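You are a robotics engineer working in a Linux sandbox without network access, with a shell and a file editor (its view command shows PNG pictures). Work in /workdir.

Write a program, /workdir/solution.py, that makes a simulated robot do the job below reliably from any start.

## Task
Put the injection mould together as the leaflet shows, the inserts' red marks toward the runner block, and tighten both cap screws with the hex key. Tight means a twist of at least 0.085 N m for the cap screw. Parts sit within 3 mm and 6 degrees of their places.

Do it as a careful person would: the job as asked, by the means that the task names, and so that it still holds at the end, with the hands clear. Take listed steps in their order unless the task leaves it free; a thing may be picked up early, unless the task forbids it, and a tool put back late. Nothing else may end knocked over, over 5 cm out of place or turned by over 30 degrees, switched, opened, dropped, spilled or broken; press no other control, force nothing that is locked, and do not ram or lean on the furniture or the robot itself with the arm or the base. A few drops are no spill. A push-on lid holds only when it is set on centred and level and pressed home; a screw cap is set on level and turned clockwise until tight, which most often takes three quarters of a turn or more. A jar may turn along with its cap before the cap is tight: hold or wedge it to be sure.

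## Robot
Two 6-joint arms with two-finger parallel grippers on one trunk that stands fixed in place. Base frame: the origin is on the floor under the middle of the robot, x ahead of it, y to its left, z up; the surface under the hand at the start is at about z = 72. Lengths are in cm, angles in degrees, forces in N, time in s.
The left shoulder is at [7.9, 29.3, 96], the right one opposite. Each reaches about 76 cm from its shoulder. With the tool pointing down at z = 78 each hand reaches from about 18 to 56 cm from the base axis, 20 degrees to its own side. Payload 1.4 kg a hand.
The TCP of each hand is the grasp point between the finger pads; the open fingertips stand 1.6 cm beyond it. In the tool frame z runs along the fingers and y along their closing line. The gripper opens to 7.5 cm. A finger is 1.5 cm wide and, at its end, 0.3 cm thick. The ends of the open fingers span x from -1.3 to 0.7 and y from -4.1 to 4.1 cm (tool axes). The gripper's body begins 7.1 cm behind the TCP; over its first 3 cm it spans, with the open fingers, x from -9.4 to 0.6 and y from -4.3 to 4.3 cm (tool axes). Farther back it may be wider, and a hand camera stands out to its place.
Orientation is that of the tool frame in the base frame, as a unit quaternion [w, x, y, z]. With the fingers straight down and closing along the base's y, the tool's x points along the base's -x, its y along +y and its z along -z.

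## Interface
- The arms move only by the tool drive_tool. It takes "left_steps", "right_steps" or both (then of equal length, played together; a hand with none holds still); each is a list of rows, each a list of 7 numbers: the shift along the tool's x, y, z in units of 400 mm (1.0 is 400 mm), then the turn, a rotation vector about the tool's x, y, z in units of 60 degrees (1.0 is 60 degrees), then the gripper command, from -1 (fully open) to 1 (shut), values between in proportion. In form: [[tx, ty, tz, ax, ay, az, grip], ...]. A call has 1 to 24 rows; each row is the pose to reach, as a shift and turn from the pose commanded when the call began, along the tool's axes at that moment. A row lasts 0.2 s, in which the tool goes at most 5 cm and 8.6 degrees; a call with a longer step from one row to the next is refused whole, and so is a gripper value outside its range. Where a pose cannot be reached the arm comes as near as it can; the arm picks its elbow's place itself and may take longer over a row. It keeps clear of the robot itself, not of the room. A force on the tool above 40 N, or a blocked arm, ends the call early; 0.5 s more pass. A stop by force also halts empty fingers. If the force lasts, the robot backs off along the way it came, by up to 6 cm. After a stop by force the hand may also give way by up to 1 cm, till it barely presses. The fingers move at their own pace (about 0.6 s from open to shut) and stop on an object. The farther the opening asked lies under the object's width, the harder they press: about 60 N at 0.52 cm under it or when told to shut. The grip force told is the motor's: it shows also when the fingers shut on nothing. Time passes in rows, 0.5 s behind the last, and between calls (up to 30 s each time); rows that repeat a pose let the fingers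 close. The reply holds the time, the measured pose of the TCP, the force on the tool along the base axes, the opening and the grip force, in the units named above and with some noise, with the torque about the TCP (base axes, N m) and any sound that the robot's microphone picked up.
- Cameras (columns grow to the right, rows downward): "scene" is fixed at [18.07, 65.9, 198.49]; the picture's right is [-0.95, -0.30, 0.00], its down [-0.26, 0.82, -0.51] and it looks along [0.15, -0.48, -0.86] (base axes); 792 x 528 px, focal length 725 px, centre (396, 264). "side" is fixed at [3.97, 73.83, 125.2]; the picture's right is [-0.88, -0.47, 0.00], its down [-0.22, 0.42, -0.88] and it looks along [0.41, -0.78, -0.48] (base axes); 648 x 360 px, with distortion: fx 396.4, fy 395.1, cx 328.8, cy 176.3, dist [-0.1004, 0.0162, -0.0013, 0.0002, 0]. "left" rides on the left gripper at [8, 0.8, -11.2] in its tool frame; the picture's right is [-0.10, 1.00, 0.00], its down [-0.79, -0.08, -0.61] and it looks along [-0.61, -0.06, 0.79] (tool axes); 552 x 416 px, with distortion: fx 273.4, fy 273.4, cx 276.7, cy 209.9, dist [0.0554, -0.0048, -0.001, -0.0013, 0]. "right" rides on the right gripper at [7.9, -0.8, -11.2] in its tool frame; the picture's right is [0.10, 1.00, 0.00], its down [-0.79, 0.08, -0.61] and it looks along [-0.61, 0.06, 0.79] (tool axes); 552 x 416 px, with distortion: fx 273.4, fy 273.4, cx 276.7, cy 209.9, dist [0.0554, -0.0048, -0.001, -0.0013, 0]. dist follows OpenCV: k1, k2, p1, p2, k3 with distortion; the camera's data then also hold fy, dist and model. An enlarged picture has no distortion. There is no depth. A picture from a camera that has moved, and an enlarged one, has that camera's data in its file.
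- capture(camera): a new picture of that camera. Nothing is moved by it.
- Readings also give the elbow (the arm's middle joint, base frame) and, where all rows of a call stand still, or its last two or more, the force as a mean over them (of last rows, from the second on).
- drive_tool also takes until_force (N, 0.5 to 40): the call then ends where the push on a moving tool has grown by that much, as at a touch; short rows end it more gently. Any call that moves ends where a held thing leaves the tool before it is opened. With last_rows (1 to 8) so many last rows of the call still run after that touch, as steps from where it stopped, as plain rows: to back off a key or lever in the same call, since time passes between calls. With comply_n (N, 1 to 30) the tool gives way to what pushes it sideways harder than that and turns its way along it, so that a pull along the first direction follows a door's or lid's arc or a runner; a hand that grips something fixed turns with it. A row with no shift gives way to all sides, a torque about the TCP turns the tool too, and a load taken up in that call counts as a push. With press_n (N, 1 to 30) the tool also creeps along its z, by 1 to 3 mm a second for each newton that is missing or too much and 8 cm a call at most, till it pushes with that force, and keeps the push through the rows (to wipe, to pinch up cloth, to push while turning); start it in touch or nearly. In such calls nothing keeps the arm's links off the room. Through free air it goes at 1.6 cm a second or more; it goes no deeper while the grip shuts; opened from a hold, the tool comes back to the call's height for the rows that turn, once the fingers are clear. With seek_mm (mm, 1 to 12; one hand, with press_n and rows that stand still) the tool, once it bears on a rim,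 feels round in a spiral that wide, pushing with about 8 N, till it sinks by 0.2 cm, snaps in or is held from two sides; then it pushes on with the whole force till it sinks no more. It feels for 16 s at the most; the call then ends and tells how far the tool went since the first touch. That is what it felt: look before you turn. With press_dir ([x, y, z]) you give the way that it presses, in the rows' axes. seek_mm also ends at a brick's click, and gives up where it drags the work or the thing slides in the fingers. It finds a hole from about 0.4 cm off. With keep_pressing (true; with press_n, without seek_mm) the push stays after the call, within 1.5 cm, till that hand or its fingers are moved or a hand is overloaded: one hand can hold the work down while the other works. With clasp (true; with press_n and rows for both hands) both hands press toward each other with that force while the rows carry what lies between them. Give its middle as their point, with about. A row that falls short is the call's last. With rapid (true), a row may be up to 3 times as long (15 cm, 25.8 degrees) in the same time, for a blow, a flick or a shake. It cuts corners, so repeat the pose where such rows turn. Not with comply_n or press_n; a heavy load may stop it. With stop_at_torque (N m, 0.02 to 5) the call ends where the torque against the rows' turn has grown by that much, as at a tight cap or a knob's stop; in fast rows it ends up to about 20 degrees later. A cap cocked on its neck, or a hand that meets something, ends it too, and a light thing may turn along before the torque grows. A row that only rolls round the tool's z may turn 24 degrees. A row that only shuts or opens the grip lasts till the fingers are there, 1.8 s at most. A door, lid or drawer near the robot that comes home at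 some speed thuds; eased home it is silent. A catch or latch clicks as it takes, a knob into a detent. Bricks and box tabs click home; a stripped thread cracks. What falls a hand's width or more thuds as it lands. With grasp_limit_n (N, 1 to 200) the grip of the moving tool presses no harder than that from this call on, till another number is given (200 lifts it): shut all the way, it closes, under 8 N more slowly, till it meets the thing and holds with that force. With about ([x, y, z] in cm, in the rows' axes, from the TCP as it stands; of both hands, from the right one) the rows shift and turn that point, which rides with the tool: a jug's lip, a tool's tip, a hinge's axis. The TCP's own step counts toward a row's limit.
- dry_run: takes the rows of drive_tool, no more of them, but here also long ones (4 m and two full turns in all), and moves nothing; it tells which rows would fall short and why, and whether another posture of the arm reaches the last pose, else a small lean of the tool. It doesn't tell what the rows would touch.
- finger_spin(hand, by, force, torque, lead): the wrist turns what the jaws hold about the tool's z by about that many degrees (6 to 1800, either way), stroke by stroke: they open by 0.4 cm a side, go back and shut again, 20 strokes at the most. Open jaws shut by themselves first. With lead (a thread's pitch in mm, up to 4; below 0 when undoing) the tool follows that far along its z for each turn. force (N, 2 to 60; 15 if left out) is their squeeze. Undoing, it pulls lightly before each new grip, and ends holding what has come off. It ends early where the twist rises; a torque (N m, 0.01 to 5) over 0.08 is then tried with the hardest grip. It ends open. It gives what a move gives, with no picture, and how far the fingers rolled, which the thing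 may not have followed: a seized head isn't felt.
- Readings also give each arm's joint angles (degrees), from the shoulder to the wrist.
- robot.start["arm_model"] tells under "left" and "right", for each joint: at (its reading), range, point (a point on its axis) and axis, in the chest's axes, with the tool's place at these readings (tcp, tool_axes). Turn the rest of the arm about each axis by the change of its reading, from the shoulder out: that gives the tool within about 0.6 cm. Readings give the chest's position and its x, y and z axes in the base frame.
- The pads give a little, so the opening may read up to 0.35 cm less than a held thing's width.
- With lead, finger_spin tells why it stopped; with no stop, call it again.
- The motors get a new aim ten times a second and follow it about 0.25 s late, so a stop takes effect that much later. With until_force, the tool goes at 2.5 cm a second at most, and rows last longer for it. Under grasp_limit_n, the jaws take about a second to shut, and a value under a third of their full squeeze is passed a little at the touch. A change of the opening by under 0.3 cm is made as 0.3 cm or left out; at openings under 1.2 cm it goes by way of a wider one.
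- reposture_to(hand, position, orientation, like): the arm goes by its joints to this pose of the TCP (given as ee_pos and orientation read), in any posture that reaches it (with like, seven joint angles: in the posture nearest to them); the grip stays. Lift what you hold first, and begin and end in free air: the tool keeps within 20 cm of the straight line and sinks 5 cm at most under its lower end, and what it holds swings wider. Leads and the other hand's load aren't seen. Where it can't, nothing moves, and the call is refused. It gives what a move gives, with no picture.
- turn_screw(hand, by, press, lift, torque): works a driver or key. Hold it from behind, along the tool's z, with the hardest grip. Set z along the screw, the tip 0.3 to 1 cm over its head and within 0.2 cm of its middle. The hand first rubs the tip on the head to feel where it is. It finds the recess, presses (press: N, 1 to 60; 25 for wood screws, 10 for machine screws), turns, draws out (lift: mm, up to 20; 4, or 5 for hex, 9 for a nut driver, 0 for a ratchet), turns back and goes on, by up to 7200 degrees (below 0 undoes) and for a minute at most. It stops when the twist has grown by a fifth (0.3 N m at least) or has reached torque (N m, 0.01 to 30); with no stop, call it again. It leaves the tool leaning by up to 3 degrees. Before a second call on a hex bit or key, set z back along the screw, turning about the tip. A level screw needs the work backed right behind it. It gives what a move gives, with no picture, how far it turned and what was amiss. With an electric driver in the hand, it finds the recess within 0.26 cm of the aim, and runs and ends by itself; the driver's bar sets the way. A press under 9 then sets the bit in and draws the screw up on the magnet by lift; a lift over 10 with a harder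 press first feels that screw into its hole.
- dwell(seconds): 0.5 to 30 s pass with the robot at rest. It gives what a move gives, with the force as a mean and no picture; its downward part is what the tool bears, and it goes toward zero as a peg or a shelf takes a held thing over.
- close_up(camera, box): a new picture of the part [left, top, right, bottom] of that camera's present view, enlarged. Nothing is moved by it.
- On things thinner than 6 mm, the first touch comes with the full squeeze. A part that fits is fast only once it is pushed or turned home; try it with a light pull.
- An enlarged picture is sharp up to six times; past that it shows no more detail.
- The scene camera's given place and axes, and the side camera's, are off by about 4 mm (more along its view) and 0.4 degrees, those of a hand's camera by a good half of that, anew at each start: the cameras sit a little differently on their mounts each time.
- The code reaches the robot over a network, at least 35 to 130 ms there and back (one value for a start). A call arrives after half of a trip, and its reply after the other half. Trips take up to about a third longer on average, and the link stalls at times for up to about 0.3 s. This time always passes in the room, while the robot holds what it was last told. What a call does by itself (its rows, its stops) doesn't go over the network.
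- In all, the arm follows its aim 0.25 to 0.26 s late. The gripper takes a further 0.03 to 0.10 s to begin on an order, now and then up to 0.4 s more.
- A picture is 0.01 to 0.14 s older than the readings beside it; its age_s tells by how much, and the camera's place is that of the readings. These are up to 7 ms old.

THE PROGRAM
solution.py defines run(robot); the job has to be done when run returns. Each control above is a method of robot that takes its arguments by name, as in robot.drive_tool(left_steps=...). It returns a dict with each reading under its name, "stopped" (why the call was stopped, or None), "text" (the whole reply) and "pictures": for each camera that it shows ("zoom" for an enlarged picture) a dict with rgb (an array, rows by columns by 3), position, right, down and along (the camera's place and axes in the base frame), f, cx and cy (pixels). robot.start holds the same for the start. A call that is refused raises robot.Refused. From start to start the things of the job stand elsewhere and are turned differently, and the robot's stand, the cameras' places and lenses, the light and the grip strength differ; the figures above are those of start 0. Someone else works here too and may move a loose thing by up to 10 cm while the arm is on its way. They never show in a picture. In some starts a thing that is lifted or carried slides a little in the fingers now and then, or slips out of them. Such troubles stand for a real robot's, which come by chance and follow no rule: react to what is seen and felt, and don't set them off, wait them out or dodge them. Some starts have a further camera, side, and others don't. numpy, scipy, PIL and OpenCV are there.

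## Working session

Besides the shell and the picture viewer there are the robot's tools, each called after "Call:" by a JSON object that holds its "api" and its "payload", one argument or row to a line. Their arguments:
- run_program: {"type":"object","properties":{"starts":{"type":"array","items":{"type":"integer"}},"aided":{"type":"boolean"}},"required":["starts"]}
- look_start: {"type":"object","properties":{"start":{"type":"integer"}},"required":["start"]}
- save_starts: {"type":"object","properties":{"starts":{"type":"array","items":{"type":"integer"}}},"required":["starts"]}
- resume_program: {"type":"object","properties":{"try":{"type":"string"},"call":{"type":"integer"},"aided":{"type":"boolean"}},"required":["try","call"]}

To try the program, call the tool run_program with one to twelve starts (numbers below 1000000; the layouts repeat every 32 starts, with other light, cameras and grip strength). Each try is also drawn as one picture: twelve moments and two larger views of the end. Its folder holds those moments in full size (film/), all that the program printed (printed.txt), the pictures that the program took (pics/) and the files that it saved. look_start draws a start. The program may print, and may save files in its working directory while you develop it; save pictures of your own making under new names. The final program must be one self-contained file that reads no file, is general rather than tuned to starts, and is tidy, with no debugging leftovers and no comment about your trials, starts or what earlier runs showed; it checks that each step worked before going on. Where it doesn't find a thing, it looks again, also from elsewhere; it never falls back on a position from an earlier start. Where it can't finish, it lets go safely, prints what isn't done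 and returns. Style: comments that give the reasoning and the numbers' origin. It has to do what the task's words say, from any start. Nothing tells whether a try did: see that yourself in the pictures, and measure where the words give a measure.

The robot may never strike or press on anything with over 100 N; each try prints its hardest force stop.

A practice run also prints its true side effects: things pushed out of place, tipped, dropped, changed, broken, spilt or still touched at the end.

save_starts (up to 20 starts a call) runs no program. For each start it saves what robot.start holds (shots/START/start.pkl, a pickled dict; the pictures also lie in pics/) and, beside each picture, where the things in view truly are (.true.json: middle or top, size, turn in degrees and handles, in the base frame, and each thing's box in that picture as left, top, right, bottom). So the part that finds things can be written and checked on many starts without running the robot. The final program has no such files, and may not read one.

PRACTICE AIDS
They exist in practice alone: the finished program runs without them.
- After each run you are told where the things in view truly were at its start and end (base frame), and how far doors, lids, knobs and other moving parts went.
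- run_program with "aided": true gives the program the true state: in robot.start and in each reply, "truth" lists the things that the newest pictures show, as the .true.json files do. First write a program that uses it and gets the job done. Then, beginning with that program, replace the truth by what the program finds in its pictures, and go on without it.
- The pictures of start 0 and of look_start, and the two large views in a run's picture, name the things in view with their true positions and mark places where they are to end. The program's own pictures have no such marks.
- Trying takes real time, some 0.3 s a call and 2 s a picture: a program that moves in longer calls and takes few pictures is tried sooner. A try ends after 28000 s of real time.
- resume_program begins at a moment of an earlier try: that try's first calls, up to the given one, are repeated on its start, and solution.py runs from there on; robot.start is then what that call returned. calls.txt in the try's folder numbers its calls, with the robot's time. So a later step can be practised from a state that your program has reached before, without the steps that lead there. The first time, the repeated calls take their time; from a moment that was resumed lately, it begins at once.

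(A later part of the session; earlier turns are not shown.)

```bash
cd /workdir; cat src/45_room.py src/47_plan.py src/50_bench.py
```

```text
# ---------------------------------------------------------------- keeping clear

# What stands round the station, in its frame and a little enlarged: the trolley's tray
# that overhangs the table, the leaflet on its stand, and the wall.
FURNITURE = [box((7, 90), (50.5, 110), (33, 42)), box((10, 90), (58, 110), (-5, 42)),
             Solid([(x, y, z) for y in (-27, 25) for x, z in ((22.5, -1), (35.5, 27), (50, 27), (50, -1))]),
             box(span(90), (-90, -59.2), (-5, 90))]
# The beam that carries the arms, and the mast on it, in the base frame.
TRUNK = [box((-7, 17), span(43), (80, 86)), box((-7, 6), span(6), (86, 170))]
# Balls that cover the arm: the link, the place on it, and the radius.
ARM_BALLS = ([(1, (0, 0, z), 4.5) for z in (19, 26.4)] + [(2, (x, 0, 6), 3.8) for x in (4, 9, 14, 19)]
             + [(3, (0, 0, 0), 4.2), (3, (6, 0, -WRIST_DROP), 3.8), (4, (0, 0, 0), 3.5), (5, (0, 0, -4), 3.3)])


@functools.lru_cache(None)
def hand_points(opening, side):
    """Points on the hand, each with the room that it needs: more far from the fingertips,
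    since an error in the hand's lean shows there."""
    rim = np.array([(0.6, -6.1, 2.9), (0.6, -3.5, 1.75), (0.6, -1.13, 0.77), (0.6, 1.6, 0.3), (-0.5, 1.6, 0.3), (-1.4, 0.7, 0.45),
                    (-3.05, -1.7, 0.9), (-5.1, -3.5, 1.2), (-7, -4.5, 1.2), (-9.4, -5.1, 1.0)])
    rim = np.r_[rim, (rim[1:] + rim[:-1]) / 2]
    points = [(x, way * (opening / 2 + t), z) for x, z, thickness in rim for t in (0, thickness) for way in (-1, 1)]
    points += itertools.product((-9.4, -6, -2.5, 0.6), (-5, -2.5, 0, 2.5, 5), (-7,))
    points += itertools.product((-9.4, 0.6), (-5, 5), (-10,))
    points = np.array(points)
    room = 0.04 * np.linalg.norm(points - (0, 0, 1.6), axis=1)
    camera = [(8.3, 0.8 * side, -11.5, 1.9), (5, 0.5 * side, -11.5, 0.9)]
    return np.r_[np.c_[points, room], camera]


def arm_balls(arm, q):
    frames = links(arm.side, q + arm.offsets)
    return np.array([[*at(arm.base, at(frames[link], place)), radius] for link, place, radius in ARM_BALLS])


class Surroundings:
    """All that one arm, with what it holds, has to keep clear of. Alone, it counts on the other arm's making way."""

    def __init__(self, bench, arm, ignore=None, alone=False):
        self.arm = arm
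        other = bench.other(arm)
        parts = [p for p in bench.parts if p.T is not None and p is not ignore and p is not arm.held]
        self.ground = Crowd([(s, np.eye(4)) for s in bench.mat.shape.solids])
        self.things = Crowd([(s, b.T) for b in [bench.racks, bench.bolster] + parts for s in b.shape.solids]
                            + [(s, np.eye(4)) for s in FURNITURE] + [(s, arm.base) for s in TRUNK])
        self.small = np.concatenate([p.points() for p in parts] + [at(bench.racks.T, bench.racks.shape.edges[::12, :3])])
        q = other.parked if alone else other.q
        hand = at(other.tool(q), [(-4.4, 0, -7), (0, 0, -1), (8, 0, -11)])
        self.balls = np.r_[arm_balls(other, q), np.c_[hand, (7, 5, 3)]]

    def room(self, q, opening, load=True):
        """How far (cm) the arm at these readings is from the ground, and from all else."""
        arm, opening = self.arm, round(opening, 1)
        T, hand = arm.tool(q), hand_points(opening, arm.side)
        balls = np.r_[np.c_[at(T, hand[:, :3]), hand[:, 3]], arm_balls(arm, q) + (0, 0, 0, 0.5)]
        if load and arm.held is not None:
            balls = np.r_[balls, np.pad(at(T @ arm.grasp, arm.held.kind.points), ((0, 0), (0, 1)))]
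        centres, radii = balls[:, :3], balls[:, 3]
        near = at(inv(T), self.small[np.linalg.norm(self.small - T[:3, 3], axis=1) < 14])
        room = [(self.things.clearance(centres) - radii).min(),
                (np.linalg.norm(centres[::3, None] - self.balls[:, :3], axis=2) - radii[::3, None] - self.balls[:, 3]).min() - 3]
        room += [s.clearance(near).min() for s in hand_shape(opening).solids if len(near)]
        return (self.ground.clearance(centres) - radii).min(), min(room)

    def passable(self, a, b, margin=1.6):
        """Whether the straight way between two sets of joint angles is free. The margin covers the
        lag and play of a moving arm; where an end is tighter, the way may not be tighter still."""
        n = int(np.abs((b - a) * (1, 1, 0.8, 0.5, 0.4, 0.25)).sum() / 2) + 2
        way = np.linspace(a, b, n + 1)
        for k in sorted(range(1, n), key=lambda k: -(k & -k)):      # coarse to fine
            if min(self.room(way[k], self.arm.opening)) < min(margin, 0.3 * min(k, n - k)):
                return False
        return True

    def route(self, goal):
        """Joint angles to pass through on the way to the goal, or None."""
        arm = self.arm
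        if self.passable(arm.q, goal):
            return [goal]
        ways = [[arm.joints(shift(0, 0, rise) @ arm.tool(q)) for q in (arm.q, goal)] for rise in (3, 6, 10, 15)]
        chance = np.random.default_rng(0)
        for size in np.linspace(0.3, 2, 150):
            # Drawing the upper arm back both lifts the hand and brings it in.
            change = size * chance.normal((0, -12, 3, 0, 0, 0), (6, 10, 10, 12, 6, 12))
            ways.append([arm.q + change, goal + change] if chance.random() < 0.6 else [(arm.q + goal) / 2 + 1.5 * change])
        for way in ways:
            way = [q for q in way if leeway(q) > 0 and min(self.room(q, arm.opening)) > 1.6]
            if way and all(self.passable(a, b) for a, b in zip([arm.q] + way, way + [goal])):
                return way + [goal]
        return None
# ---------------------------------------------------------------- which hand, which grasp, and where to change it

HOVER = 3.5        # the hand comes down and goes up over this height, straight
CARRY_COST = 6     # of one more picking up and setting down, against the costs below


class Move:
    """One carry: the part's pose at either end is turned so that the grasp fits it as it is."""

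    def __init__(self, arm, grasp, begin, end, opening, last):
        self.arm, self.grasp, self.begin, self.end, self.opening, self.last = arm, grasp, begin, end, opening, last


def pose_costs(arm, T):
    """Favours an upright hand with level jaws, and joints well inside their ranges."""
    lean = np.arccos(np.clip(-T[..., 2, 2], -1, 1)) / RAD
    sideways = np.arcsin(np.clip(T[..., 2, 1], -1, 1)) / RAD
    q = arm.joints(T)
    spare = np.minimum(leeway(q), leeway(arm.joints(shift(0, 0, HOVER) @ T)))
    cost = (lean / 35) ** 2 + (sideways / 14) ** 2 + 3 * np.clip(1 - spare / 14, 0, 1) ** 2 + 0.3 * (q[..., 5] / 90) ** 2
    cost += (np.maximum(52 - q[..., 2], 0) / 9) ** 2     # a nearly straight elbow swings far for a small step
    lowest = (T[..., 2, :] @ np.array([(-9.4, 0, -5.1, 1), (9.5, 0, -10, 1)]).T).min(-1) - 5 * np.abs(T[..., 2, 1])
    return np.where((spare > 2) & (lean < 62) & (np.abs(sideways) < 24) & (lowest > TABLE), cost, NEVER)


def hand_room(around, T, width):
    """The widest useful opening for taking or leaving a part at this tool pose, and the cost of being cramped."""
    heights = [around.arm.joints(shift(0, 0, rise) @ T) for rise in (0, HOVER / 2, HOVER)]
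    best, shut = (NEVER, None), around.room(heights[0], width, load=False)
    for spare, cost in ((1.8, 0), (1.2, 0.5), (0.7, 1.5)):
        opening = min(width + spare, 7.5)
        ground, room = np.min([around.room(q, opening, load=False) for q in heights] + [shut], 0)
        if ground > -0.15 and room > 0.02:
            best = min(best, (cost + 4 * max(0.0, 1 - room / 0.5), opening), key=lambda b: b[0])
            if room > 0.5:
                break
    return best


def stopovers(bench, part, count=4):
    """Poses on the mat for laying a part down: clear of all else, and handy for the arms."""
    things = Crowd([(s, b.T) for b in [bench.racks, bench.bolster] + bench.lying_about(part) for s in b.shape.solids])
    grid = np.array([(x, y, 0.3) for x in np.arange(-13, 14) for y in np.arange(-39, 40)])
    edge = np.minimum(np.minimum(grid[:, 0] - MAT_X[0], MAT_X[1] - grid[:, 0]), MAT_Y[1] - np.abs(grid[:, 1]))
    room = np.minimum(things.clearance(grid), edge + 1) - min(part.kind.radius, 4)
    ahead = at(inv(bench.arms[0].base), grid)
    far = np.max([np.hypot(ahead[:, 0] - 6, ahead[:, 1] - 30 * side) for side in (1, -1)], 0)
    score = np.minimum(room, 4.5) - 0.25 * np.maximum(far - 46, 0) - 0.5 * np.maximum(29 - ahead[:, 0], 0)
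    score[room < 1] = -NEVER
    spots = []
    while len(spots) < count and score.max() > -NEVER:
        spots.append(grid[score.argmax()] * (1, 1, 0))
        score[np.linalg.norm(grid - spots[-1], axis=1) < 7] = -NEVER
    poses = [shift(spot) @ S @ rest for spot, rest in itertools.product(spots, part.kind.rests)
             for S in about_axis(1 if part.kind.round and abs(rest[2, 2]) > 0.9 else 12)]
    return [T for T in poses if things.clearance(at(T, part.kind.skin)).min() > 1]


def plan_moves(bench, part, goal, shunned=()):
    """The cheapest carries, four at most, that take the part to the goal; None if there are none.
    Reach is tested for all poses at once, room only for those that a plan would use."""
    kind = part.kind
    stops = [part.T, goal] + stopovers(bench, part)
    ways = list(itertools.product(bench.arms, kind.grasps))
    poses = np.array(stops)[:, None] @ kind.turns                    # stop, turn
    cost = np.stack([pose_costs(arm, poses @ grasp.G) + grasp.cost / 2 for arm, grasp in ways], 1)
    cost[1] += np.array([grasp.mould for _, grasp in ways])[:, None]
    cost[1, :, poses[1, :, 2, 2] * goal[2, 2] < 0] = NEVER
    for k, (arm, grasp) in enumerate(ways):
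        cost[0, k] += 3 * list(shunned).count((arm, grasp))
    around = {arm: Surroundings(bench, arm, ignore=part, alone=True) for arm in bench.arms}
    openings = {}
    for _ in range(1500):
        best = cost.min(2)                                           # stop, way
        reached, came = np.r_[0, np.full(len(stops) - 1, np.inf)], {}
        for _ in range(4):
            leaving = reached[:, None] + best
            arriving = leaving.min(0) + best + CARRY_COST
            for stop in np.flatnonzero(arriving.min(1) < reached - 1e-6):
                way = arriving[stop].argmin()
                came[stop] = (leaving[:, way].argmin(), way)
            reached = np.minimum(reached, arriving.min(1))
        if reached[1] >= NEVER:
            return None
        chain, stop = [], 1
        while stop:
            before, way = came[stop]
            chain.insert(0, [(s, way, cost[s, way].argmin()) for s in (before, stop)])
            stop = before
        untested = [key for ends in chain for key in ends if key not in openings]
        if not untested:
            return [Move(*ways[a[1]], poses[a[0], a[2]], poses[b[0], b[2]], (openings[a], openings[b]), b[0] == 1) for a, b in chain]
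        for key in untested:
            arm, grasp = ways[key[1]]
            cramped, openings[key] = hand_room(around[arm], poses[key[0], key[2]] @ grasp.G, grasp.width)
            cost[key] += cramped
    return None
# ---------------------------------------------------------------- the bench

PADS = np.array([0, 0, 1.1])       # where the fingers hold things, in the tool's frame
# How a held part may lie off the pose in which it was gripped, about the pads: it can't move along the closing line.
HELD_FAST, SLIPPED = spread(0.06, 0.03, 0.04, 0.5, 1.2, 0.6), spread(0.25, 0.04, 0.3, 1, 7, 1.5)


class Bench:
    def __init__(self, robot):
        self.robot = robot
        self.arms = [Arm(robot, "left"), Arm(robot, "right")]
        self.mat, self.racks, self.bolster = (Body(s(), np.eye(4)) for s in (mat_shape, racks_shape, bolster_shape))
        self.fixtures, self.mat.margin = [self.mat, self.racks, self.bolster], -0.15
        self.parts = [Part(kind) for kind in PARTS]
        self.chance = np.random.default_rng(0)
        for arm in self.arms:       # a first guess, till the station has been found: in the middle of the arms' reach
            arm.base = shift(-44, 14, -72.8)

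    def other(self, arm):
        return self.arms[arm is self.arms[0]]

    def lying_about(self, *but):
        held = [arm.held for arm in self.arms]
        return [p for p in self.parts if p.T is not None and p not in held and p not in but]

    # ---- moving

    def travel(self, arm, q):
        way = Surroundings(self, arm).route(q) if leeway(q) > 0 else None
        if way is None:
            raise Setback(f"no free way for the {arm.name} arm")
        path = [arm.q]
        for corner in way:
            # Rows of about 3 cm or 7 degrees; a rest at each corner keeps the lagging arm from cutting it.
            n = int(np.abs((corner - path[-1]) / (4, 4, 5, 6, 6, 7)).max()) + 1
            ease = np.linspace(0, 1, n + 3)[1:]
            path += list(path[-1] + np.outer(ease - 0.1 * np.sin(2 * np.pi * ease), corner - path[-1]))
        if not arm.follow(path[1:]):
            raise Setback(f"the {arm.name} arm was stopped: {arm.reply['stopped']}")

    def go(self, arm, T):
        self.park(self.other(arm))
        self.travel(arm, arm.joints(T))

    def park(self, arm):
        if np.abs(arm.q - arm.parked).max() > 5:
            self.travel(arm, arm.parked)

    # ---- seeing

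    def missing(self):
        return [p for p in self.parts if p.T is None]

    def measure_mount(self, arm):
        """The camera sits some millimetres off its given place; the fingertips show where."""
        arm.set_grip(3.2)
        fingers = Body(hand_shape(round(arm.opening, 2)), np.eye(4))
        view = arm.picture(at(arm.tool(), [(0.6, -2.4, 1.6), (0.6, 2.4, 1.6), (0.6, 0, -2.5)]), 0.6)
        view.T, view.hiders = arm.mount, []
        found = align(view, [fingers], spread(0.25, 0.25, 0.35, 0.2, 0.2, 0.2), [], camera=True)[1] > 0.7
        if found:
            arm.mount = view.T
        return found

    def look(self, arm, points=None, border=1.0):
        """Takes a picture, and sets the arm's pose right by what it shows of the station."""
        covariance, H = arm.camera_doubt()
        view = arm.picture(points, border)
        if arm.held is not None:
            view.hiders.append(Body(arm.held.shape, inv(arm.mount) @ arm.grasp, margin=0.15))
        # A scrap of the mat's edge in an enlarged picture would mislead more than it tells.
        marks = self.fixtures[points is not None:] + [p for p in self.lying_about() if p.fitted and not p.kind.round]
        good, share, information = align(view, marks, covariance, self.lying_about(*marks), camera=True)
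        view.located = good > 20 and share > 0.45
        if view.located:
            arm.correct(view.T, information, covariance, H)
        view.T = arm.camera()
        return view

    def track(self, view, part, doubt):
        """Sets a part's pose right from a picture. False, and no change, if it isn't about there."""
        before = part.T
        good, share, information = align(view, [part], doubt, self.fixtures + self.lying_about(part))
        if good < 12 or share < 0.5:
            part.T = before
            return False
        part.doubt = np.linalg.inv(np.linalg.inv(doubt) + information / 2)
        return True

    def measure_grasp(self, arm, view):
        """Sets the held part's pose in the hand right. False if it isn't seen there any more."""
        part, view.hiders = arm.held, view.hiders[:1]
        fits = []
        for doubt in (HELD_FAST, SLIPPED):
            part.T = arm.tool() @ arm.gripped
            if self.track(view, part, carried(doubt, inv(arm.gripped) @ shift(PADS))):
                fits.append((part.match - 0.12 * (doubt is SLIPPED), doubt is SLIPPED, part.T))
            if part.match > 0.75 or part.seen < 70:
                break
        if fits:
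            _, slipped, part.T = max(fits, key=lambda f: f[0])
            arm.grasp = inv(arm.tool()) @ part.T
            if slipped:
                arm.gripped = arm.grasp
        part.T = arm.tool() @ arm.grasp
        return bool(fits)
```

```bash
cd /workdir; cat src/55_finding.py
```

```text
# ---------------------------------------------------------------- finding the station and the parts

TABLE_AREA = ((-19.5, 24.0), (-56.0, 54.0))     # where a loose part can be, in front of the leaflet
DIRECTIONS = 8


class Evidence:
    """For each pixel and each direction, how much speaks for an edge there that nothing known explains."""

    def __init__(self, view, level, outlined=(), covered=()):
        self.view, self.level = view, level
        angles = np.arange(DIRECTIONS) * np.pi / DIRECTIONS
        across = (edge_response(view, level) @ np.float32([np.cos(angles), np.sin(angles)])) ** 2
        known = np.zeros(across.shape[:2], np.uint8)
        for body in outlined:
            for u, v in self.pixels(Outline(view, body, [], most=3000).uv):
                cv2.circle(known, (int(u), int(v)), 3, 1, -1)
        for body, T in [(b, b.T) for b in covered] + [(b, view.T @ b.T) for b in view.hiders]:
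            for solid in body.shape.solids:
                if at(inv(view.T) @ T, solid.corners)[:, 2].min() > 1:
                    hull = cv2.convexHull(self.pixels(view.project(at(T, solid.corners))))
                    cv2.polylines(cv2.fillConvexPoly(known, hull, 1), [hull], True, 1, 7)
        across[known > 0] = 0
        self.across = cv2.dilate(across, np.ones((3, 3)))
        # An edge of a shape gains where the picture has one, and loses where the picture is plain.
        gain = np.where(known[..., None] > 0, -0.1, self.across - 0.35).transpose(2, 0, 1)
        self.border = 60
        self.gain = np.pad(gain, ((0, 0), (self.border,) * 2, (self.border,) * 2), constant_values=-0.1).astype(np.float32)

    def pixels(self, uv):
        return np.round((uv + 0.5) / self.level - 0.5).astype(np.int32)

    def has_corners(self, points, reach):
        """Whether edges of two directions lie within reach (cm) of each point: a shadow's or a table's edge has one."""
        found = []
        for point, (u, v) in zip(points, self.pixels(self.view.project(points))):
            n = int(reach * self.view.scale(point) / self.level)
            best = self.across[max(v - n, 0):v + n + 1, max(u - n, 0):u + n + 1].max((0, 1), initial=0)
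            found.append(np.minimum(best, np.roll(best, DIRECTIONS // 2)).max() > 0.42)
        return np.array(found, bool)

    def scores(self, shape, poses, reach):
        """How well a shape fits at each pose, shifted across the view by up to reach (cm); and those shifted poses."""
        view, eye, middle = self.view, self.view.T[:3, 3], poses[:, :3, 3].mean(0)
        eyes = np.einsum("hji,hj->hi", poses[:, :3, :3], eye - poses[:, :3, 3])
        edges = np.array([visible_edges(shape, tuple(e)) for e in np.round(6 * unit(eyes)).tolist()])
        local = inv(view.T) @ poses
        begin, end = (view.pixels((p @ local[:, :3, :3].transpose(0, 2, 1) + local[:, None, :3, 3]).reshape(-1, 3))
                      for p in (edges[..., :3], edges[..., :3] + edges[..., 3:]))
        along, scale = end - begin, view.scale(middle)
        direction = np.round(np.arctan2(-along[:, 0], along[:, 1]) / np.pi * DIRECTIONS).astype(int) % DIRECTIONS
        n = min(int(reach * scale / self.level / 2) + 1, self.border // 4)
        _, rows, columns = self.gain.shape
        u, v = np.clip(self.pixels(begin) + self.border, 2 * n, (columns - 1 - 2 * n, rows - 1 - 2 * n)).T
        shifts = 2 * np.array(list(itertools.product(range(-n, n + 1), repeat=2)))
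        index = ((direction * rows + v) * columns + u).astype(np.int32)[:, None] + (shifts @ (1, columns)).astype(np.int32)
        length = (np.linalg.norm(along, axis=1) / scale).astype(np.float32).reshape(len(poses), 1, -1)
        total = (length @ self.gain.take(index).reshape(len(poses), -1, len(shifts)))[:, 0]
        moved = poses.copy()
        moved[:, :3, 3] = view.on_level(view.project(middle) + self.level * shifts, middle[2])[total.argmax(1)] - middle + poses[:, :3, 3]
        return total.max(1), moved


@functools.lru_cache(None)
def visible_edges(shape, toward):
    """Sixty-four pieces (beginning, extent) of the edges that a shape shows to a far eye."""
    eye = 30 * unit(toward)
    edges = shape.seen_from(eye)
    edges = edges[::max(1, len(edges) // 400)] * np.r_[np.ones(10), max(1, len(edges) // 400)]
    for solid in shape.solids:
        edges = edges[~solid.hides(edges[:, :3], eye, -0.04)]
    way = np.cumsum(edges[:, 10])
    picked = edges[np.searchsorted(way, (np.arange(64) + 0.5) / 64 * way[-1])]
    return np.c_[picked[:, :3], picked[:, 3:6] * way[-1] / 64]


def find_station(bench):
    """Looks for the bolster with the right hand's camera, and takes the station's frame from it."""
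    arm = bench.arms[1]
    for y, lean in ((-16, 15), (-8, 22), (-26, 8)):
        bench.travel(arm, joints_for(arm.side, pose(rot(-lean * Y) @ DOWN, (33, y, 97))))
        view = arm.picture()
        evidence, found = Evidence(view, 2), []
        grid = np.array([(x, y, 0) for x in range(-15, 16, 3) for y in range(-24, 25, 3)], float)
        for spot in grid[view.inside(view.project(grid), 20)]:
            poses = np.array([pose(rot(yaw * Z), spot) for yaw in range(-24, 25, 3)])
            scores, poses = evidence.scores(bench.bolster.shape, poses, 1.8)
            found.append((scores.max(), poses[scores.argmax()]))
        for _, T in sorted(found, key=lambda f: -f[0])[:3]:
            view.T = inv(T) @ arm.camera()
            good, share, information = align(view, bench.fixtures, spread(0.7, 0.7, 1, 2, 2, 2), [], camera=True)
            if good > 150 and share > 0.65:
                # How much of the turn is the station's and how much the arm's error is left to the filter.
                arm.base = shift(view.T[:3, 3] - arm.camera()[:3, 3]) @ arm.base
                arm.correct(view.T, information, *arm.camera_doubt())
                bench.arms[0].base = arm.base
                return
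    raise Setback("the bolster is nowhere to be seen")


def support(bench, points):
    """The height of what lies under each point: the table, the mat, or the top of what is fixed on it."""
    level = np.full(len(points), TABLE)
    for body in bench.fixtures + [p for p in bench.parts if p.fitted and not p.kind.round]:
        for solid in body.shape.solids:
            corners = at(body.T, solid.corners)
            over = ((points[:, :2] > corners[:, :2].min(0)) & (points[:, :2] < corners[:, :2].max(0))).all(1)
            level[over] = np.maximum(level[over], corners[:, 2].max())
    return level


def way_off_mat(point, reach):
    """The direction across the mat's edge, if that is within reach of the point."""
    beyond = np.array([MAT_X[0] - point[0], point[0] - MAT_X[1], MAT_Y[0] - point[1], point[1] - MAT_Y[1]])
    return (-X, X, -Y, Y)[beyond.argmax()] if abs(beyond.max()) < reach else None


def ways_to_lie(kind, spot):
    """A part across the mat's edge is tilted, a pin there maybe against it."""
    outward = way_off_mat(spot, min(kind.radius, 6) + 1)
    if outward is None:
        return kind.lies.copy()
    tilts = (0, 4, 8, 13) if kind is PLATE else (-16, 0, 9, 18, 30) if kind.radius < 2 else (0, 9, 18)
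    return np.concatenate([turn(tilt * np.cross(Z, outward)) @ kind.lies for tilt in tilts])


def best_unlike(kind, scores, poses, count):
    """The best-scored poses, no two of them turned alike."""
    found = []
    for _ in range(count):
        best = scores.argmax()
        found.append((scores[best], kind, poses[best]))
        alike = np.einsum("hij,sij->hs", poses[:, :3, :3], (poses[best] @ kind.turns)[:, :3, :3]).max(1) > 2.92
        scores = np.where(alike, -np.inf, scores)
    return found


def guesses(evidence, kinds, spot, reach, count=1):
    """The likeliest (score, kind, pose) of a part that is seen against this spot of the ground."""
    eye, found = evidence.view.T[:3, 3], []
    for kind in kinds:
        poses = ways_to_lie(kind, spot)
        middles = poses[:, :3, :3] @ kind.middle
        poses[:, :3, 3] = spot + np.outer(middles[:, 2] + poses[:, 2, 3], (eye - spot) / (eye - spot)[2]) - middles
        found += best_unlike(kind, *evidence.scores(kind.shape, poses, reach), count)
    return sorted(found, key=lambda f: -f[0])


def resting_doubt(part, sideways, turned, upward=0.05):
    """How unsure a lying part's pose is: it stays on what it rests on, and that is level except at the mat's edge."""
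    tilted = 0.8 if way_off_mat(part.middle(), part.kind.radius) is None else max(0.8, turned / 1.5)
    return carried(spread(sideways, sideways, upward, tilted, tilted, turned), inv(part.T) @ shift(part.middle()))


def settle(bench, part, way):
    """Moves a part that was seen along a line till it rests on something. Where all
    under it is level, it can only lie in one of its kind's ways, and is set so."""
    kind = part.kind
    for _ in range(3):
        skin = at(part.T, kind.skin)
        level = support(bench, skin)
        part.T = shift(way / way[2] * (level - skin[:, 2]).max()) @ part.T
        up = kind.ups[(kind.ups @ part.T[2, :3]).argmax()]
        if kind.round:      # it may have rolled by any angle
            up = np.r_[unit(part.T[2, :2]) * norm(up[:2]), up[2]]
        if np.ptp(level) < 0.1 and angle_between(up, part.T[2, :3]) < 9:
            part.T = part.T @ turn_about(kind.middle, swing(up, part.T[2, :3]))


def colour(view, points):
    return np.median(view.sample(view.project(points)[None])[0], 0) + 5


def has_its_colours(view, part):
    """Copper and brass are warm; pins, screws, ring and key nearly black; steel is neither warm nor the mat's green."""
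    inside = np.concatenate([s.centre + k * (s.corners - s.centre) for s in part.shape.solids for k in (0.2, 0.5, 0.8)])
    red, green, blue = colour(view, at(part.T, inside))
    if part.kind in (BRASS, RUNNER):
        return red > 1.35 * blue
    dark = red + green + blue < 2.1 * np.median(view.rgb[::8, ::8])
    return red < 1.35 * blue and (dark if part.kind in (CORE, SCREW, RING, KEY) else green < 0.57 * (red + blue))


def marks_agree(view, part):
    """Whether an insert's red marks show where its pose has them; one that stands shows them from all sides."""
    red, green, _ = colour(view, at(part.T, [(-1.9, y, 2.42) for y in (-1.3, -1, -0.7, 0.7, 1, 1.3)]))
    return part.kind is not INSERT or red > 1.1 * green or (part.lost and part.T[2, 2] < 0.8)


def certainty(bench, view, part):
    """The share of a fitted part's edges that the picture shows, lessened if one of its sides is
    wanting (a long straight edge would pass for a block) or if much of it is out of sight."""
    outline, points = view.outlines[0], part.points()
    sides = [outline.good[facing].mean() for way in circle(1.0, n=8)[:, :2]
             for facing in [outline.normal @ way > 0.6] if facing.sum() > 5]
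    shown = (view.inside(view.project(points)) & ~view.hidden(points, bench.fixtures[1:] + bench.lying_about(part))).mean()
    return has_its_colours(view, part) * marks_agree(view, part) * min(part.match, min(sides, default=0) + 0.35, shown + 0.3)


def identify(bench, arm, points, least):
    """Settles in an enlarged picture which missing part lies about these points, and how.
    Tells whether something was seen there that is worth another look."""
    missing = {p.kind: p for p in bench.missing() if p.lost or not p.kind.homes}
    for _ in range(2):
        view = arm.picture(points, 1.5)
        eye, middle = view.T[:3, 3], (points.min(0) + points.max(0)) / 2
        spot = view.on_level(view.project(middle), points[:, 2].min())[0]
        evidence = Evidence(view, max(1.0, view.scale(middle) / 15), bench.fixtures, bench.lying_about())
        fits = []
        for score, kind, T in guesses(evidence, missing, spot, 1.0, 8):
            part = missing[kind]
            part.T = T
            if score > 0 and len(fits) < 8 and has_its_colours(view, part) and bench.track(view, part, resting_doubt(part, 0.15, 4, 0.15)):
                settle(bench, part, eye - middle)
                if bench.track(view, part, resting_doubt(part, 0.05, 2)):
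                    fits.append(((part.match - 0.6) * part.length, certainty(bench, view, part), part, part.T))
            part.T = None
        if not fits:
            return False
        _, sure, part, T = max(fits, key=lambda f: (f[1] > least, f[0]))
        points = at(T, part.kind.points)
        if view.inside(view.project(points)).all():
            break
    if sure > least:
        part.T, part.only_view = T, None
        settle(bench, part, eye - middle)
        if way_off_mat(part.middle(), part.kind.radius + 0.7) is not None or part.lost:
            part.only_view = view
    return 0.4 < sure <= least


def in_plain_view(view, points, bodies=()):
    uv = view.project(points)
    near = np.linalg.norm(points - view.T[:3, 3], axis=1) < 42
    return near & view.inside(uv, 14) & (uv[:, 1] < 0.55 * view.height) & ~view.hidden(points, list(bodies))


def detect(bench, arm, view, least):
    """Finds what missing parts this picture shows: in their racks first, then lying loose. Returns the doubtful places."""
    for part in bench.missing():
        for T in part.kind.homes:
            points = at(T, part.kind.points)
            if in_plain_view(view, points).mean() > 0.9 and all(norm(p.middle() - at(T, part.kind.middle)) > 1 for p in bench.lying_about()):
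                part.T, near = T, arm.picture(points)
                if bench.track(near, part, spread(0.15, 0.15, 0.05, 1, 1, 1)) and part.match > least - 0.15 and has_its_colours(near, part):
                    break
                part.T = None
    kinds = {p.kind for p in bench.missing() if p.lost or not p.kind.homes}
    evidence = Evidence(view, 1, bench.fixtures, bench.lying_about())
    spots = table_grid(bench, 2.0)
    spots = spots[in_plain_view(view, spots) & ((spots[:, 2] <= 0) | any(p.lost for p in bench.missing()))]
    found = [g for spot in spots[evidence.has_corners(spots, 1.8)] for g in guesses(evidence, kinds, spot, 1.1)]
    tried, doubtful = [], []
    for score, kind, T in sorted(found, key=lambda f: -f[0]):
        middle = at(T, kind.middle)
        if score < 0.6 or len(tried) > 9:
            break
        taken = any(min(s.clearance(at(inv(p.T), middle)) for s in p.shape.solids) < 0.8 for p in bench.lying_about())
        if (not taken and all(norm(middle - other) > 2 for other in tried)
                and any(p.kind is kind for p in bench.missing()) and has_its_colours(view, Part(kind, T))):
            tried.append(middle)
            if identify(bench, arm, at(T, kind.points), least):
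                doubtful.append(middle)
    return doubtful


def table_grid(bench, step):
    grid = np.array([(x, y, 0) for x in np.arange(*TABLE_AREA[0], step) for y in np.arange(*TABLE_AREA[1], step)])
    grid[:, 2] = support(bench, grid)
    return grid


def look_toward(bench, spot, variety, arms, unlike=None):
    """Takes a camera to where it has the spot 26 cm off and clear of the fingers, and
    if possible from another side than the eye `unlike`. Returns its arm, or None."""
    options, around = [], {}
    for arm in arms:
        sight = at(arm.mount, 26 * unit([0, -0.42, 1]))
        poses = np.array([pose(R, spot - R @ sight) for R in
                          (rot(yaw * Z) @ rot(-lean * Y) @ DOWN for yaw in range(-120, 121, 15) for lean in (-12, 0, 12, 24, 36))])
        costs = pose_costs(arm, poses) + variety * bench.chance.random(len(poses)) + np.abs(arm.joints(poses) - arm.q).max(1) / 150
        if unlike is not None:
            costs += 60 * np.maximum(unit((poses @ arm.mount)[:, :3, 3] - spot) @ unit(unlike - spot) - 0.6, 0) ** 2
        options += [(cost, arm, T) for cost, T in zip(costs, poses) if cost < NEVER and T[2, 3] > 9]
    for _, arm, T in sorted(options, key=lambda o: o[0]):
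        if arm not in around:
            around[arm] = Surroundings(bench, arm, alone=True)
        if min(around[arm].room(arm.joints(T), arm.opening)) > 3:
            bench.go(arm, T)
            return arm
    return None


def second_look(bench, part):
    """One picture doesn't tell whether a part is on the mat, beside it or tilted over its edge.
    A second one from another side does. If that shows no such part, it counts as lost."""
    kind, first, middle = part.kind, part.only_view, part.middle()
    sight = unit(middle - first.T[:3, 3])
    points = np.r_[part.points() + sight, part.points() - sight]
    for count in range(3):
        arm = look_toward(bench, middle, 2.5 * count, bench.arms, first.T[:3, 3])
        if arm is None or not bench.look(arm).located:
            continue
        views, others = [first, arm.picture(points)], bench.lying_about(part)
        evidence = [Evidence(v, max(1.0, v.scale(middle) / 15), bench.fixtures, others) for v in views]
        turned = ways_to_lie(kind, middle)
        turned[:, :3, 3] = middle - turned[:, :3, :3] @ kind.middle
        layers = [shift(depth * sight) @ turned for depth in np.arange(-1.2, 1.3, 0.3)]
        scores = np.concatenate([sum(e.scores(kind.shape, poses, 0.2)[0] for e in evidence) for poses in layers])
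        fits = []
        for _, _, T in best_unlike(kind, scores, np.concatenate(layers), 6):
            part.T = T
            fit(views, [part], part, T, np.linalg.inv(resting_doubt(part, 0.3, 9, 0.3)), bench.fixtures + others, 14)
            T, sure, worth = part.T, [], 0
            for view in views:      # each camera's place is a little off, so each picture is judged by itself
                seen = bench.track(view, part, spread(0.05, 0.05, 0.05, 0.3, 0.3, 0.3))
                sure.append(certainty(bench, view, part) if seen else 0)
                part.T, worth = T, worth + (part.match - 0.5) * part.length
            if min(sure) > 0.6:
                fits.append((worth, T))
        if fits:
            part.T, part.only_view = max(fits, key=lambda f: f[0])[1], None
            return settle(bench, part, Z)
    part.T, part.only_view, part.lost = None, None, True


def search(bench, enough, near, rounds=3):
    """Looks over the table, from a place outward, till enough() has been found. Each round
    looks from other sides, and is a little less particular."""
    def settled():
        if enough():
            for part in bench.lying_about():
                if part.only_view is not None:
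                    second_look(bench, part)
        return enough()
    cells = table_grid(bench, 3.0)
    neighbours = np.linalg.norm(cells[:, None] - cells, axis=2) < 9
    for count in range(rounds):
        unseen, doubtful, second_looks = np.ones(len(cells), bool), [], 0
        while (doubtful or unseen.any()) and not settled():
            again = bool(doubtful)
            if again:
                spot, second_looks = doubtful.pop(), second_looks + 1
            else:
                worth = (neighbours @ unseen.astype(float)) * unseen * np.exp(-np.linalg.norm(cells - near, axis=1) / 20)
                spot = cells[worth.argmax()]
            unseen &= np.linalg.norm(cells - spot, axis=1) > 5
            arm = look_toward(bench, spot, 2.5 * (count + again), bench.arms)
            if arm is not None:
                view = bench.look(arm)
                doubtful += detect(bench, arm, view, 0.76 - 0.06 * count)
                doubtful = [d for k, d in enumerate(doubtful) if second_looks < 8 and all(norm(d - e) > 4 for e in doubtful[:k])
                            and not (again and norm(d - spot) < 4) and all(norm(d - p.middle()) > 2.5 for p in bench.lying_about())]
                unseen &= ~in_plain_view(view, cells + 0.5 * Z, bench.fixtures[1:] + bench.lying_about())
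        for part in bench.missing():
            part.lost = True
    return settled()
```

```bash
cd /workdir; cat src/60_handling.py src/70_job.py
```

```text
# ---------------------------------------------------------------- taking a part and putting it somewhere

def raised(T, rise=HOVER):
    return shift(0, 0, rise) @ T


def slide(arm, T, step=0.6):
    if not arm.follow(arm.line(T, step)):
        raise Setback(f"the {arm.name} arm was stopped: {arm.reply['stopped']}")


def rise(arm, height=HOVER):
    slide(arm, raised(arm.tool(), height), 0.8)


def close_in(arm, T, locate, sideways, height):
    """Brings the pads to their place at T(), looking again after every step."""
    lag, blocked = np.zeros(3), 0
    for _ in range(9):
        miss = arm.miss(T(), PADS)
        if blocked < 2 and (abs(miss[2]) > height or norm(miss[:2]) > 0.5 or abs(miss[3]) > 5):
            target, before = shift(lag) @ T(), arm.tool()[2, 3]
            slide(arm, target)
            lag = np.clip(0.5 * lag + 0.6 * arm.miss(target, PADS)[:3], -0.3, 0.3)
            blocked += miss[2] < -height and arm.tool()[2, 3] > before - 0.04     # a fingertip is on the table
        elif not arm.nudge(miss[[0, 1, 3]], arm.sweep(PADS)[[0, 1, 3]], (sideways, 2.0)):
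            break
        locate()
    if norm(arm.miss(T(), PADS)[:3]) > 0.6:
        raise Setback(f"the {arm.name} hand doesn't get to its place")


def reach_round(bench, part, move):
    """Puts the open fingers round a part. Returns the function that measures its pose anew."""
    arm, G = move.arm, move.grasp.G
    part.T = move.begin
    arm.set_grip(move.opening[0])
    bench.go(arm, raised(part.T @ G))
    bench.look(arm)

    def locate(doubt=0.15):
        # A picture tells little of distance and tilt. So that these can't drift, each fit begins with the tilt
        # that the part was found with, and where its line of sight passes closest by the place that it was found at.
        middle, turned = at(move.begin, part.kind.middle), rotvec(part.T[:3, :3] @ move.begin[:3, :3].T) * Z
        off, sight, tie = part.middle() - middle, part.middle() - arm.camera()[:3, 3], weights(0.3, 0.3, 0.1)
        part.T = shift(off - sight * (sight @ tie @ off) / (sight @ tie @ sight)) @ turn_about(middle, rot(turned)) @ move.begin
        if not bench.track(arm.picture(part.points()), part, resting_doubt(part, doubt, 12 * doubt, 0.1)):
            raise Setback(f"the {part.kind.name} isn't where it was")
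    locate(0.3)
    # First to where the fingertips are just over the part, then down round it.
    over = part.points()[:, 2].max() + 0.45 - at(part.T @ G, [(0.6, 0, 1.6), (-0.5, 0, 1.6)])[:, 2].min()
    close_in(arm, lambda: raised(part.T @ G, over), locate, 0.15, 0.4)
    close_in(arm, lambda: part.T @ G, locate, 0.12, 0.13)
    return locate


def take(bench, part, move):
    arm, G = move.arm, move.grasp.G
    reach_round(bench, part, move)
    arm.set_grip(0)
    if abs(arm.opening - move.grasp.width + 0.1) > 0.3:
        raise Setback(f"the fingers didn't close on the {part.kind.name}")
    # Closing centres the part and turns it square to the pads; the rest stays as it was seen.
    off = twist(inv(shift(PADS)) @ inv(arm.tool()) @ part.T @ G @ shift(PADS)) * (1, 0, 1, 0, 1, 0)
    arm.held, arm.held_width = part, arm.opening
    arm.grasp = arm.gripped = shift(PADS) @ from_twist(off) @ inv(shift(PADS)) @ inv(G)
    rise(arm)
    if not bench.measure_grasp(arm, arm.picture(at(arm.tool() @ arm.grasp, part.kind.points), 0.8)):
        raise Setback(f"the {part.kind.name} isn't held as it should be")


def watch(bench, arm):
    """A picture that shows both the held part and what is under it."""
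    points = at(arm.tool() @ arm.grasp, arm.held.kind.points)
    bench.measure_grasp(arm, bench.look(arm, np.r_[points, points - Z], 3.0))


def line_up(bench, arm, T, within):
    """Brings the held part to where the shoulder alone will lower it onto T, and tells how far that
    is. On a straight way down the joints break loose one after another, and the part strays by
    2 or 3 mm; a single joint's arc is slanted, but sure."""
    lag, touch, stuck, floor = np.zeros(3), 0.0, 0, arm.floor.copy()
    for _ in range(18):
        foot, held, before = arm.grasp[:3, 3], arm.held, arm.q
        sweep, miss = arm.sweep(foot), arm.miss(T @ inv(arm.grasp), foot)
        slant = sweep[:3, 1] / sweep[2, 1]
        landing = np.array([[1, 0, -slant[0], 0], [0, 1, -slant[1], 0], [0, 0, 0, 1]])
        gap = held.points()[:, 2].min() - T[2, 3] - touch
        if stuck > 2 and gap < 0.45:      # the wrist doesn't budge: the part is lower than it seems, and touches
            touch, gap, stuck, arm.floor = touch + gap, 0, 0, floor.copy()
        if gap < 0.2:
            back_off(arm, 0.5 - gap)
        elif gap > 1.05 or norm((landing @ miss)[:2]) > 0.6 or angle_between(held.T[:3, 2], T[:3, 2]) > 2.5:
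            target = shift((0.6 + touch) * slant + lag) @ T @ inv(arm.grasp)
            if gap < 0.6:
                back_off(arm, 0.9 - gap)
            slide(arm, target)
            lag = 0.5 * lag + 0.6 * arm.miss(target, foot)[:3]
        elif arm.nudge(landing @ miss, landing @ sweep, within):
            stuck = stuck + 1 if np.abs(arm.q - before)[3:].max() < 0.04 else 0
        else:
            break
        watch(bench, arm)
    return -miss[2] - touch


def shaken(arm, aims, size, roll=0.0):
    """The aims with a circling of the wrist laid over them, by so many degrees more than its friction."""
    phase = np.arange(len(aims))[:, None] * np.pi / 4 - (0, np.pi / 2, 0)
    circling = np.clip(1.42 * np.cos(phase * (1, 1, 1.5)), -1, 1) * (arm.friction()[3:] + np.c_[size]) * (1, 1, roll)
    return aims + np.pad(circling, ((0, 0), (3, 0)))


def shoulder_aims(arm, rise):
    """Aims with which the shoulder alone raises the fingertips so far."""
    step = rise / arm.sweep(PADS)[2, 1]
    return arm.q + np.outer(np.sign(step) * arm.friction()[1] + step * np.array([0.3, 0.6, 1, 1]), np.eye(6)[1])


def dip(arm, gap, force):
    """Aims that lower the held part across a gap by the shoulder alone, and press it down lightly."""
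    aims = shoulder_aims(arm, -gap - 0.1)
    aims[-1] -= force * arm.sweep(arm.grasp[:3, 3])[2] / RAD / 100 * SOFTNESS * (0, 1, 1, 1, 1, 0)
    return aims


def try_rim(arm, gap, roll):
    """Sets the held part on a rim. The wrist then circles more and more, so that the part slides
    round till it drops in, and the arm follows it down a little."""
    aims = dip(arm, gap, 2.0)
    lower = aims[-1] + arm.joints(raised(arm.tool(), -0.7)) - arm.q
    lower[2] += np.sign(lower[2] - aims[-1, 2]) * arm.friction()[2]
    circles = np.r_[np.tile(aims[-1], (16, 1)), np.linspace(aims[-1], lower, 8)]
    arm.drive([*aims, *shaken(arm, circles, np.r_[np.linspace(0.1, 0.8, 16), np.full(8, 0.3)], roll), lower])


def back_off(arm, height):
    """Up by the shoulder alone. It breaks loose in steps of some millimetres, or not at once."""
    begin = arm.tool()[2, 3]
    for more in (0, 0.15, 0.3, 0.5):
        left = height - (arm.tool()[2, 3] - begin)
        if left > 0.4 * height:
            arm.drive(shoulder_aims(arm, left + more))


def press_down(arm, T, roll):
    """Lowers the held part along its guide to a little under T, shaking it so that it can't wedge."""
    path = arm.line(raised(T, -0.5) @ inv(arm.grasp), 0.2)
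    aims = np.r_[path, np.tile(path[-1], (6, 1))] + np.sign(path[-1] - arm.q) * arm.friction() * (0, 1, 1, 0, 0, 0)
    arm.drive([*shaken(arm, aims, np.full(len(aims), 0.1), roll), aims[-1]])


def let_go(arm, opening):
    part, arm.held = arm.held, None
    part.T = arm.tool() @ arm.grasp
    arm.drive([arm.q])
    arm.set_grip(opening)
    rise(arm)


def seat(bench, arm, goal, rims):
    """Lowers the held part into its place, past the rims: the heights over that place at which it can catch."""
    part, rims = arm.held, list(rims)
    top, roll = rims[-1], 0.0 if part.kind.round else 1.0
    within = (0.05, 3.0 if part.kind.round else min(0.35, 2.5 / part.kind.radius))
    misses, presses, error, aside = 0, 0, np.zeros(3), np.zeros(3)
    watch(bench, arm)
    while misses < 7:
        if rims:
            target = raised(goal, rims[0])
            try_rim(arm, line_up(bench, arm, shift(error + aside) @ target, within), roll)
            watch(bench, arm)
            off = part.T[:3, 3] - target[:3, 3]
            if off[2] - error[2] < -0.4:
                rims, aside = rims[1:], np.zeros(3)
                continue
            # It rests on the rim, so its height is known: what the picture says beyond that is an error
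            # along the line of sight. The next try aims against the miss, and a little round about.
            sight = part.T[:3, 3] - arm.camera()[:3, 3]
            error = sight / sight[2] * np.clip(off[2], -0.3, 0.15)
            missed, misses = (off - error - aside) * (1, 1, 0), misses + 1
            aside = -0.5 * unit(missed) * min(norm(missed), 0.2) + 0.06 * (misses > 1) * (rot(110 * misses * Z) @ X)
        elif part.T[2, 3] - goal[2, 3] - error[2] < (0.1, 0.2, 0.3, top - 0.45)[presses]:
            return
        elif presses < 3:
            press_down(arm, goal, roll)
            presses += 1
            watch(bench, arm)
        else:
            rise(arm, 1.5)
            rims, misses, presses = [top], misses + 1, 0
            watch(bench, arm)
    raise Setback(f"the {part.kind.name} doesn't go in")


def fit_in(bench, move, rims):
    arm, part, goal = move.arm, move.arm.held, move.end
    bench.go(arm, raised(goal, rims[0] + 2) @ inv(arm.grasp))
    bench.look(arm)
    seat(bench, arm, goal, rims)
    let_go(arm, move.opening[1])
    bench.look(arm)
    part.T = goal = raised(goal, -part.kind.drop)
    seen = bench.track(bench.look(arm, part.points(), 1.5), part, spread(0.03, 0.03, 0.2, 0.5, 0.5, 0.7))
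    if not seen or norm(part.T[:3, 3] - goal[:3, 3]) > 0.25:
        raise Setback(f"the {part.kind.name} isn't in its place")
    # It stands level on its seat; only its play sideways is taken from the picture.
    part.T = goal @ from_twist(twist(inv(goal) @ part.T) * (1, 1, 0, 0, 0, 1))
    part.fitted = True


def lay_down(bench, move):
    arm, part = move.arm, move.arm.held
    bench.go(arm, raised(move.end) @ inv(arm.grasp))
    bench.look(arm)
    if not bench.measure_grasp(arm, arm.picture(at(arm.tool() @ arm.grasp, part.kind.points), 0.8)):
        raise Setback(f"the {part.kind.name} isn't held as it should be")
    slide(arm, raised(move.end, 0.3) @ inv(arm.grasp))
    bench.look(arm)
    arm.drive(dip(arm, at(arm.tool() @ arm.grasp, part.kind.points)[:, 2].min(), 1.5))
    let_go(arm, move.opening[1])
    part.T = shift(*(part.T[:2, 3] - move.end[:2, 3]), 0) @ move.end
    bench.look(arm)
    if not bench.track(arm.picture(part.points()), part, resting_doubt(part, 0.2, 4)) or part.match < 0.65:
        raise Setback(f"the {part.kind.name} didn't stay as it was laid")


def put_aside(bench, move):
    """Lays the held part down on the mat, wherever the grasp that it is in allows."""
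    arm, part = move.arm, move.arm.held
    poses = (np.array(stopovers(bench, part, 8))[:, None] @ part.kind.turns).reshape(-1, 4, 4)
    costs, around = pose_costs(arm, poses @ move.grasp.G), Surroundings(bench, arm)
    for k in np.argsort(costs)[:60]:
        cramped, opening = hand_room(around, poses[k] @ move.grasp.G, move.grasp.width)
        if costs[k] + cramped < NEVER:
            return lay_down(bench, Move(arm, move.grasp, move.begin, poses[k], (opening, opening), False))
    raise Setback(f"there is no room for laying the {part.kind.name} down")
# ---------------------------------------------------------------- the job

# The leaflet's steps: the kind of part, its place, and the heights over that at which it can catch on the way in.
STEPS = ([(BRASS, shift(0, 0, 0.5), [1.1]), (RUNNER, pose(rot(90 * Z), (0, 0, POCKET_FLOOR)), [2.3, 1.2])]
         + [(INSERT, pose(rot(90 * side * Z), (0, 3.6 * side, POCKET_FLOOR)), [1.2]) for side in (-1, 1)]
         + [(CORE, shift(*hole, 2.6), [1.2]) for hole in CORE_HOLES]
         + [(PILLAR, shift(*hole, 0.6), [2.2]) for hole in PILLAR_HOLES]
         + [(PLATE, shift(0, 0, INSERT_TOP), [2.2])]
         + [(SCREW, shift(*hole, SCREW_START + SCREW.drop), [PLATE_TOP - SCREW_START - SCREW.drop]) for hole in SCREW_HOLES]
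         + [(BUSH, shift(0, 0, INSERT_TOP), [1.4]), (RING, shift(0, 0, PLATE_TOP), [1.4])])


def get_ready(bench):
    """Finds the station, measures each hand's camera against the plain mat, and looks the table over."""
    find_station(bench)
    for arm in bench.arms[::-1]:
        for count in range(4):
            if look_toward(bench, np.array([-6.0, 15 * arm.side, 0]), 2.5 * count, [arm]):
                measured = bench.measure_mount(arm)
                if bench.look(arm).located and measured:
                    break
    search(bench, lambda: not bench.missing(), np.zeros(3))


def recover(bench, part, move):
    """After a setback: frees the hand, and finds out anew where the part is."""
    arm = move.arm
    if arm.held is not None:
        try:
            rise(arm)
            return put_aside(bench, move)
        except Setback as setback:
            print(setback)
    if arm.held is not None:
        arm.follow(arm.line(raised(arm.tool(), -15), 0.6), until_force=8)
        arm.held = None
    arm.set_grip(max(move.opening))
    if min(Surroundings(bench, arm, ignore=part).room(arm.q, arm.opening)) < 2.5:
        rise(arm)
    near, part.T, part.lost = part.middle() * (1, 1, 0), None, True
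    detect(bench, arm, bench.look(arm), 0.76)
    search(bench, lambda: all(p.kind is not part.kind for p in bench.missing()), near)


def assemble(bench, kind, goal, rims):
    """Brings a part of this kind to its place, by way of the mat if it needs another hand or grasp."""
    shunned = []
    for _ in range(12):
        loose = [p for p in bench.lying_about() if p.kind is kind and not p.fitted]
        if not loose and not search(bench, lambda: any(p.kind is kind and not p.fitted for p in bench.lying_about()), goal[:3, 3]):
            raise Setback(f"no {kind.name} is to be found")
        loose = [p for p in bench.lying_about() if p.kind is kind and not p.fitted]
        plans = [(moves, p) for p in loose for moves in [plan_moves(bench, p, goal, shunned)] if moves]
        if not plans:
            raise Setback(f"the {kind.name} is out of reach")
        (move, *_), part = min(plans, key=lambda plan: len(plan[0]))
        try:
            take(bench, part, move)
            if move.last:
                return fit_in(bench, move, rims)
            lay_down(bench, move)
            shunned = []
        except Setback as setback:
            print(setback)
            shunned.append((move.arm, move.grasp))
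            recover(bench, part, move)
    raise Setback(f"the {kind.name} couldn't be fitted")
```

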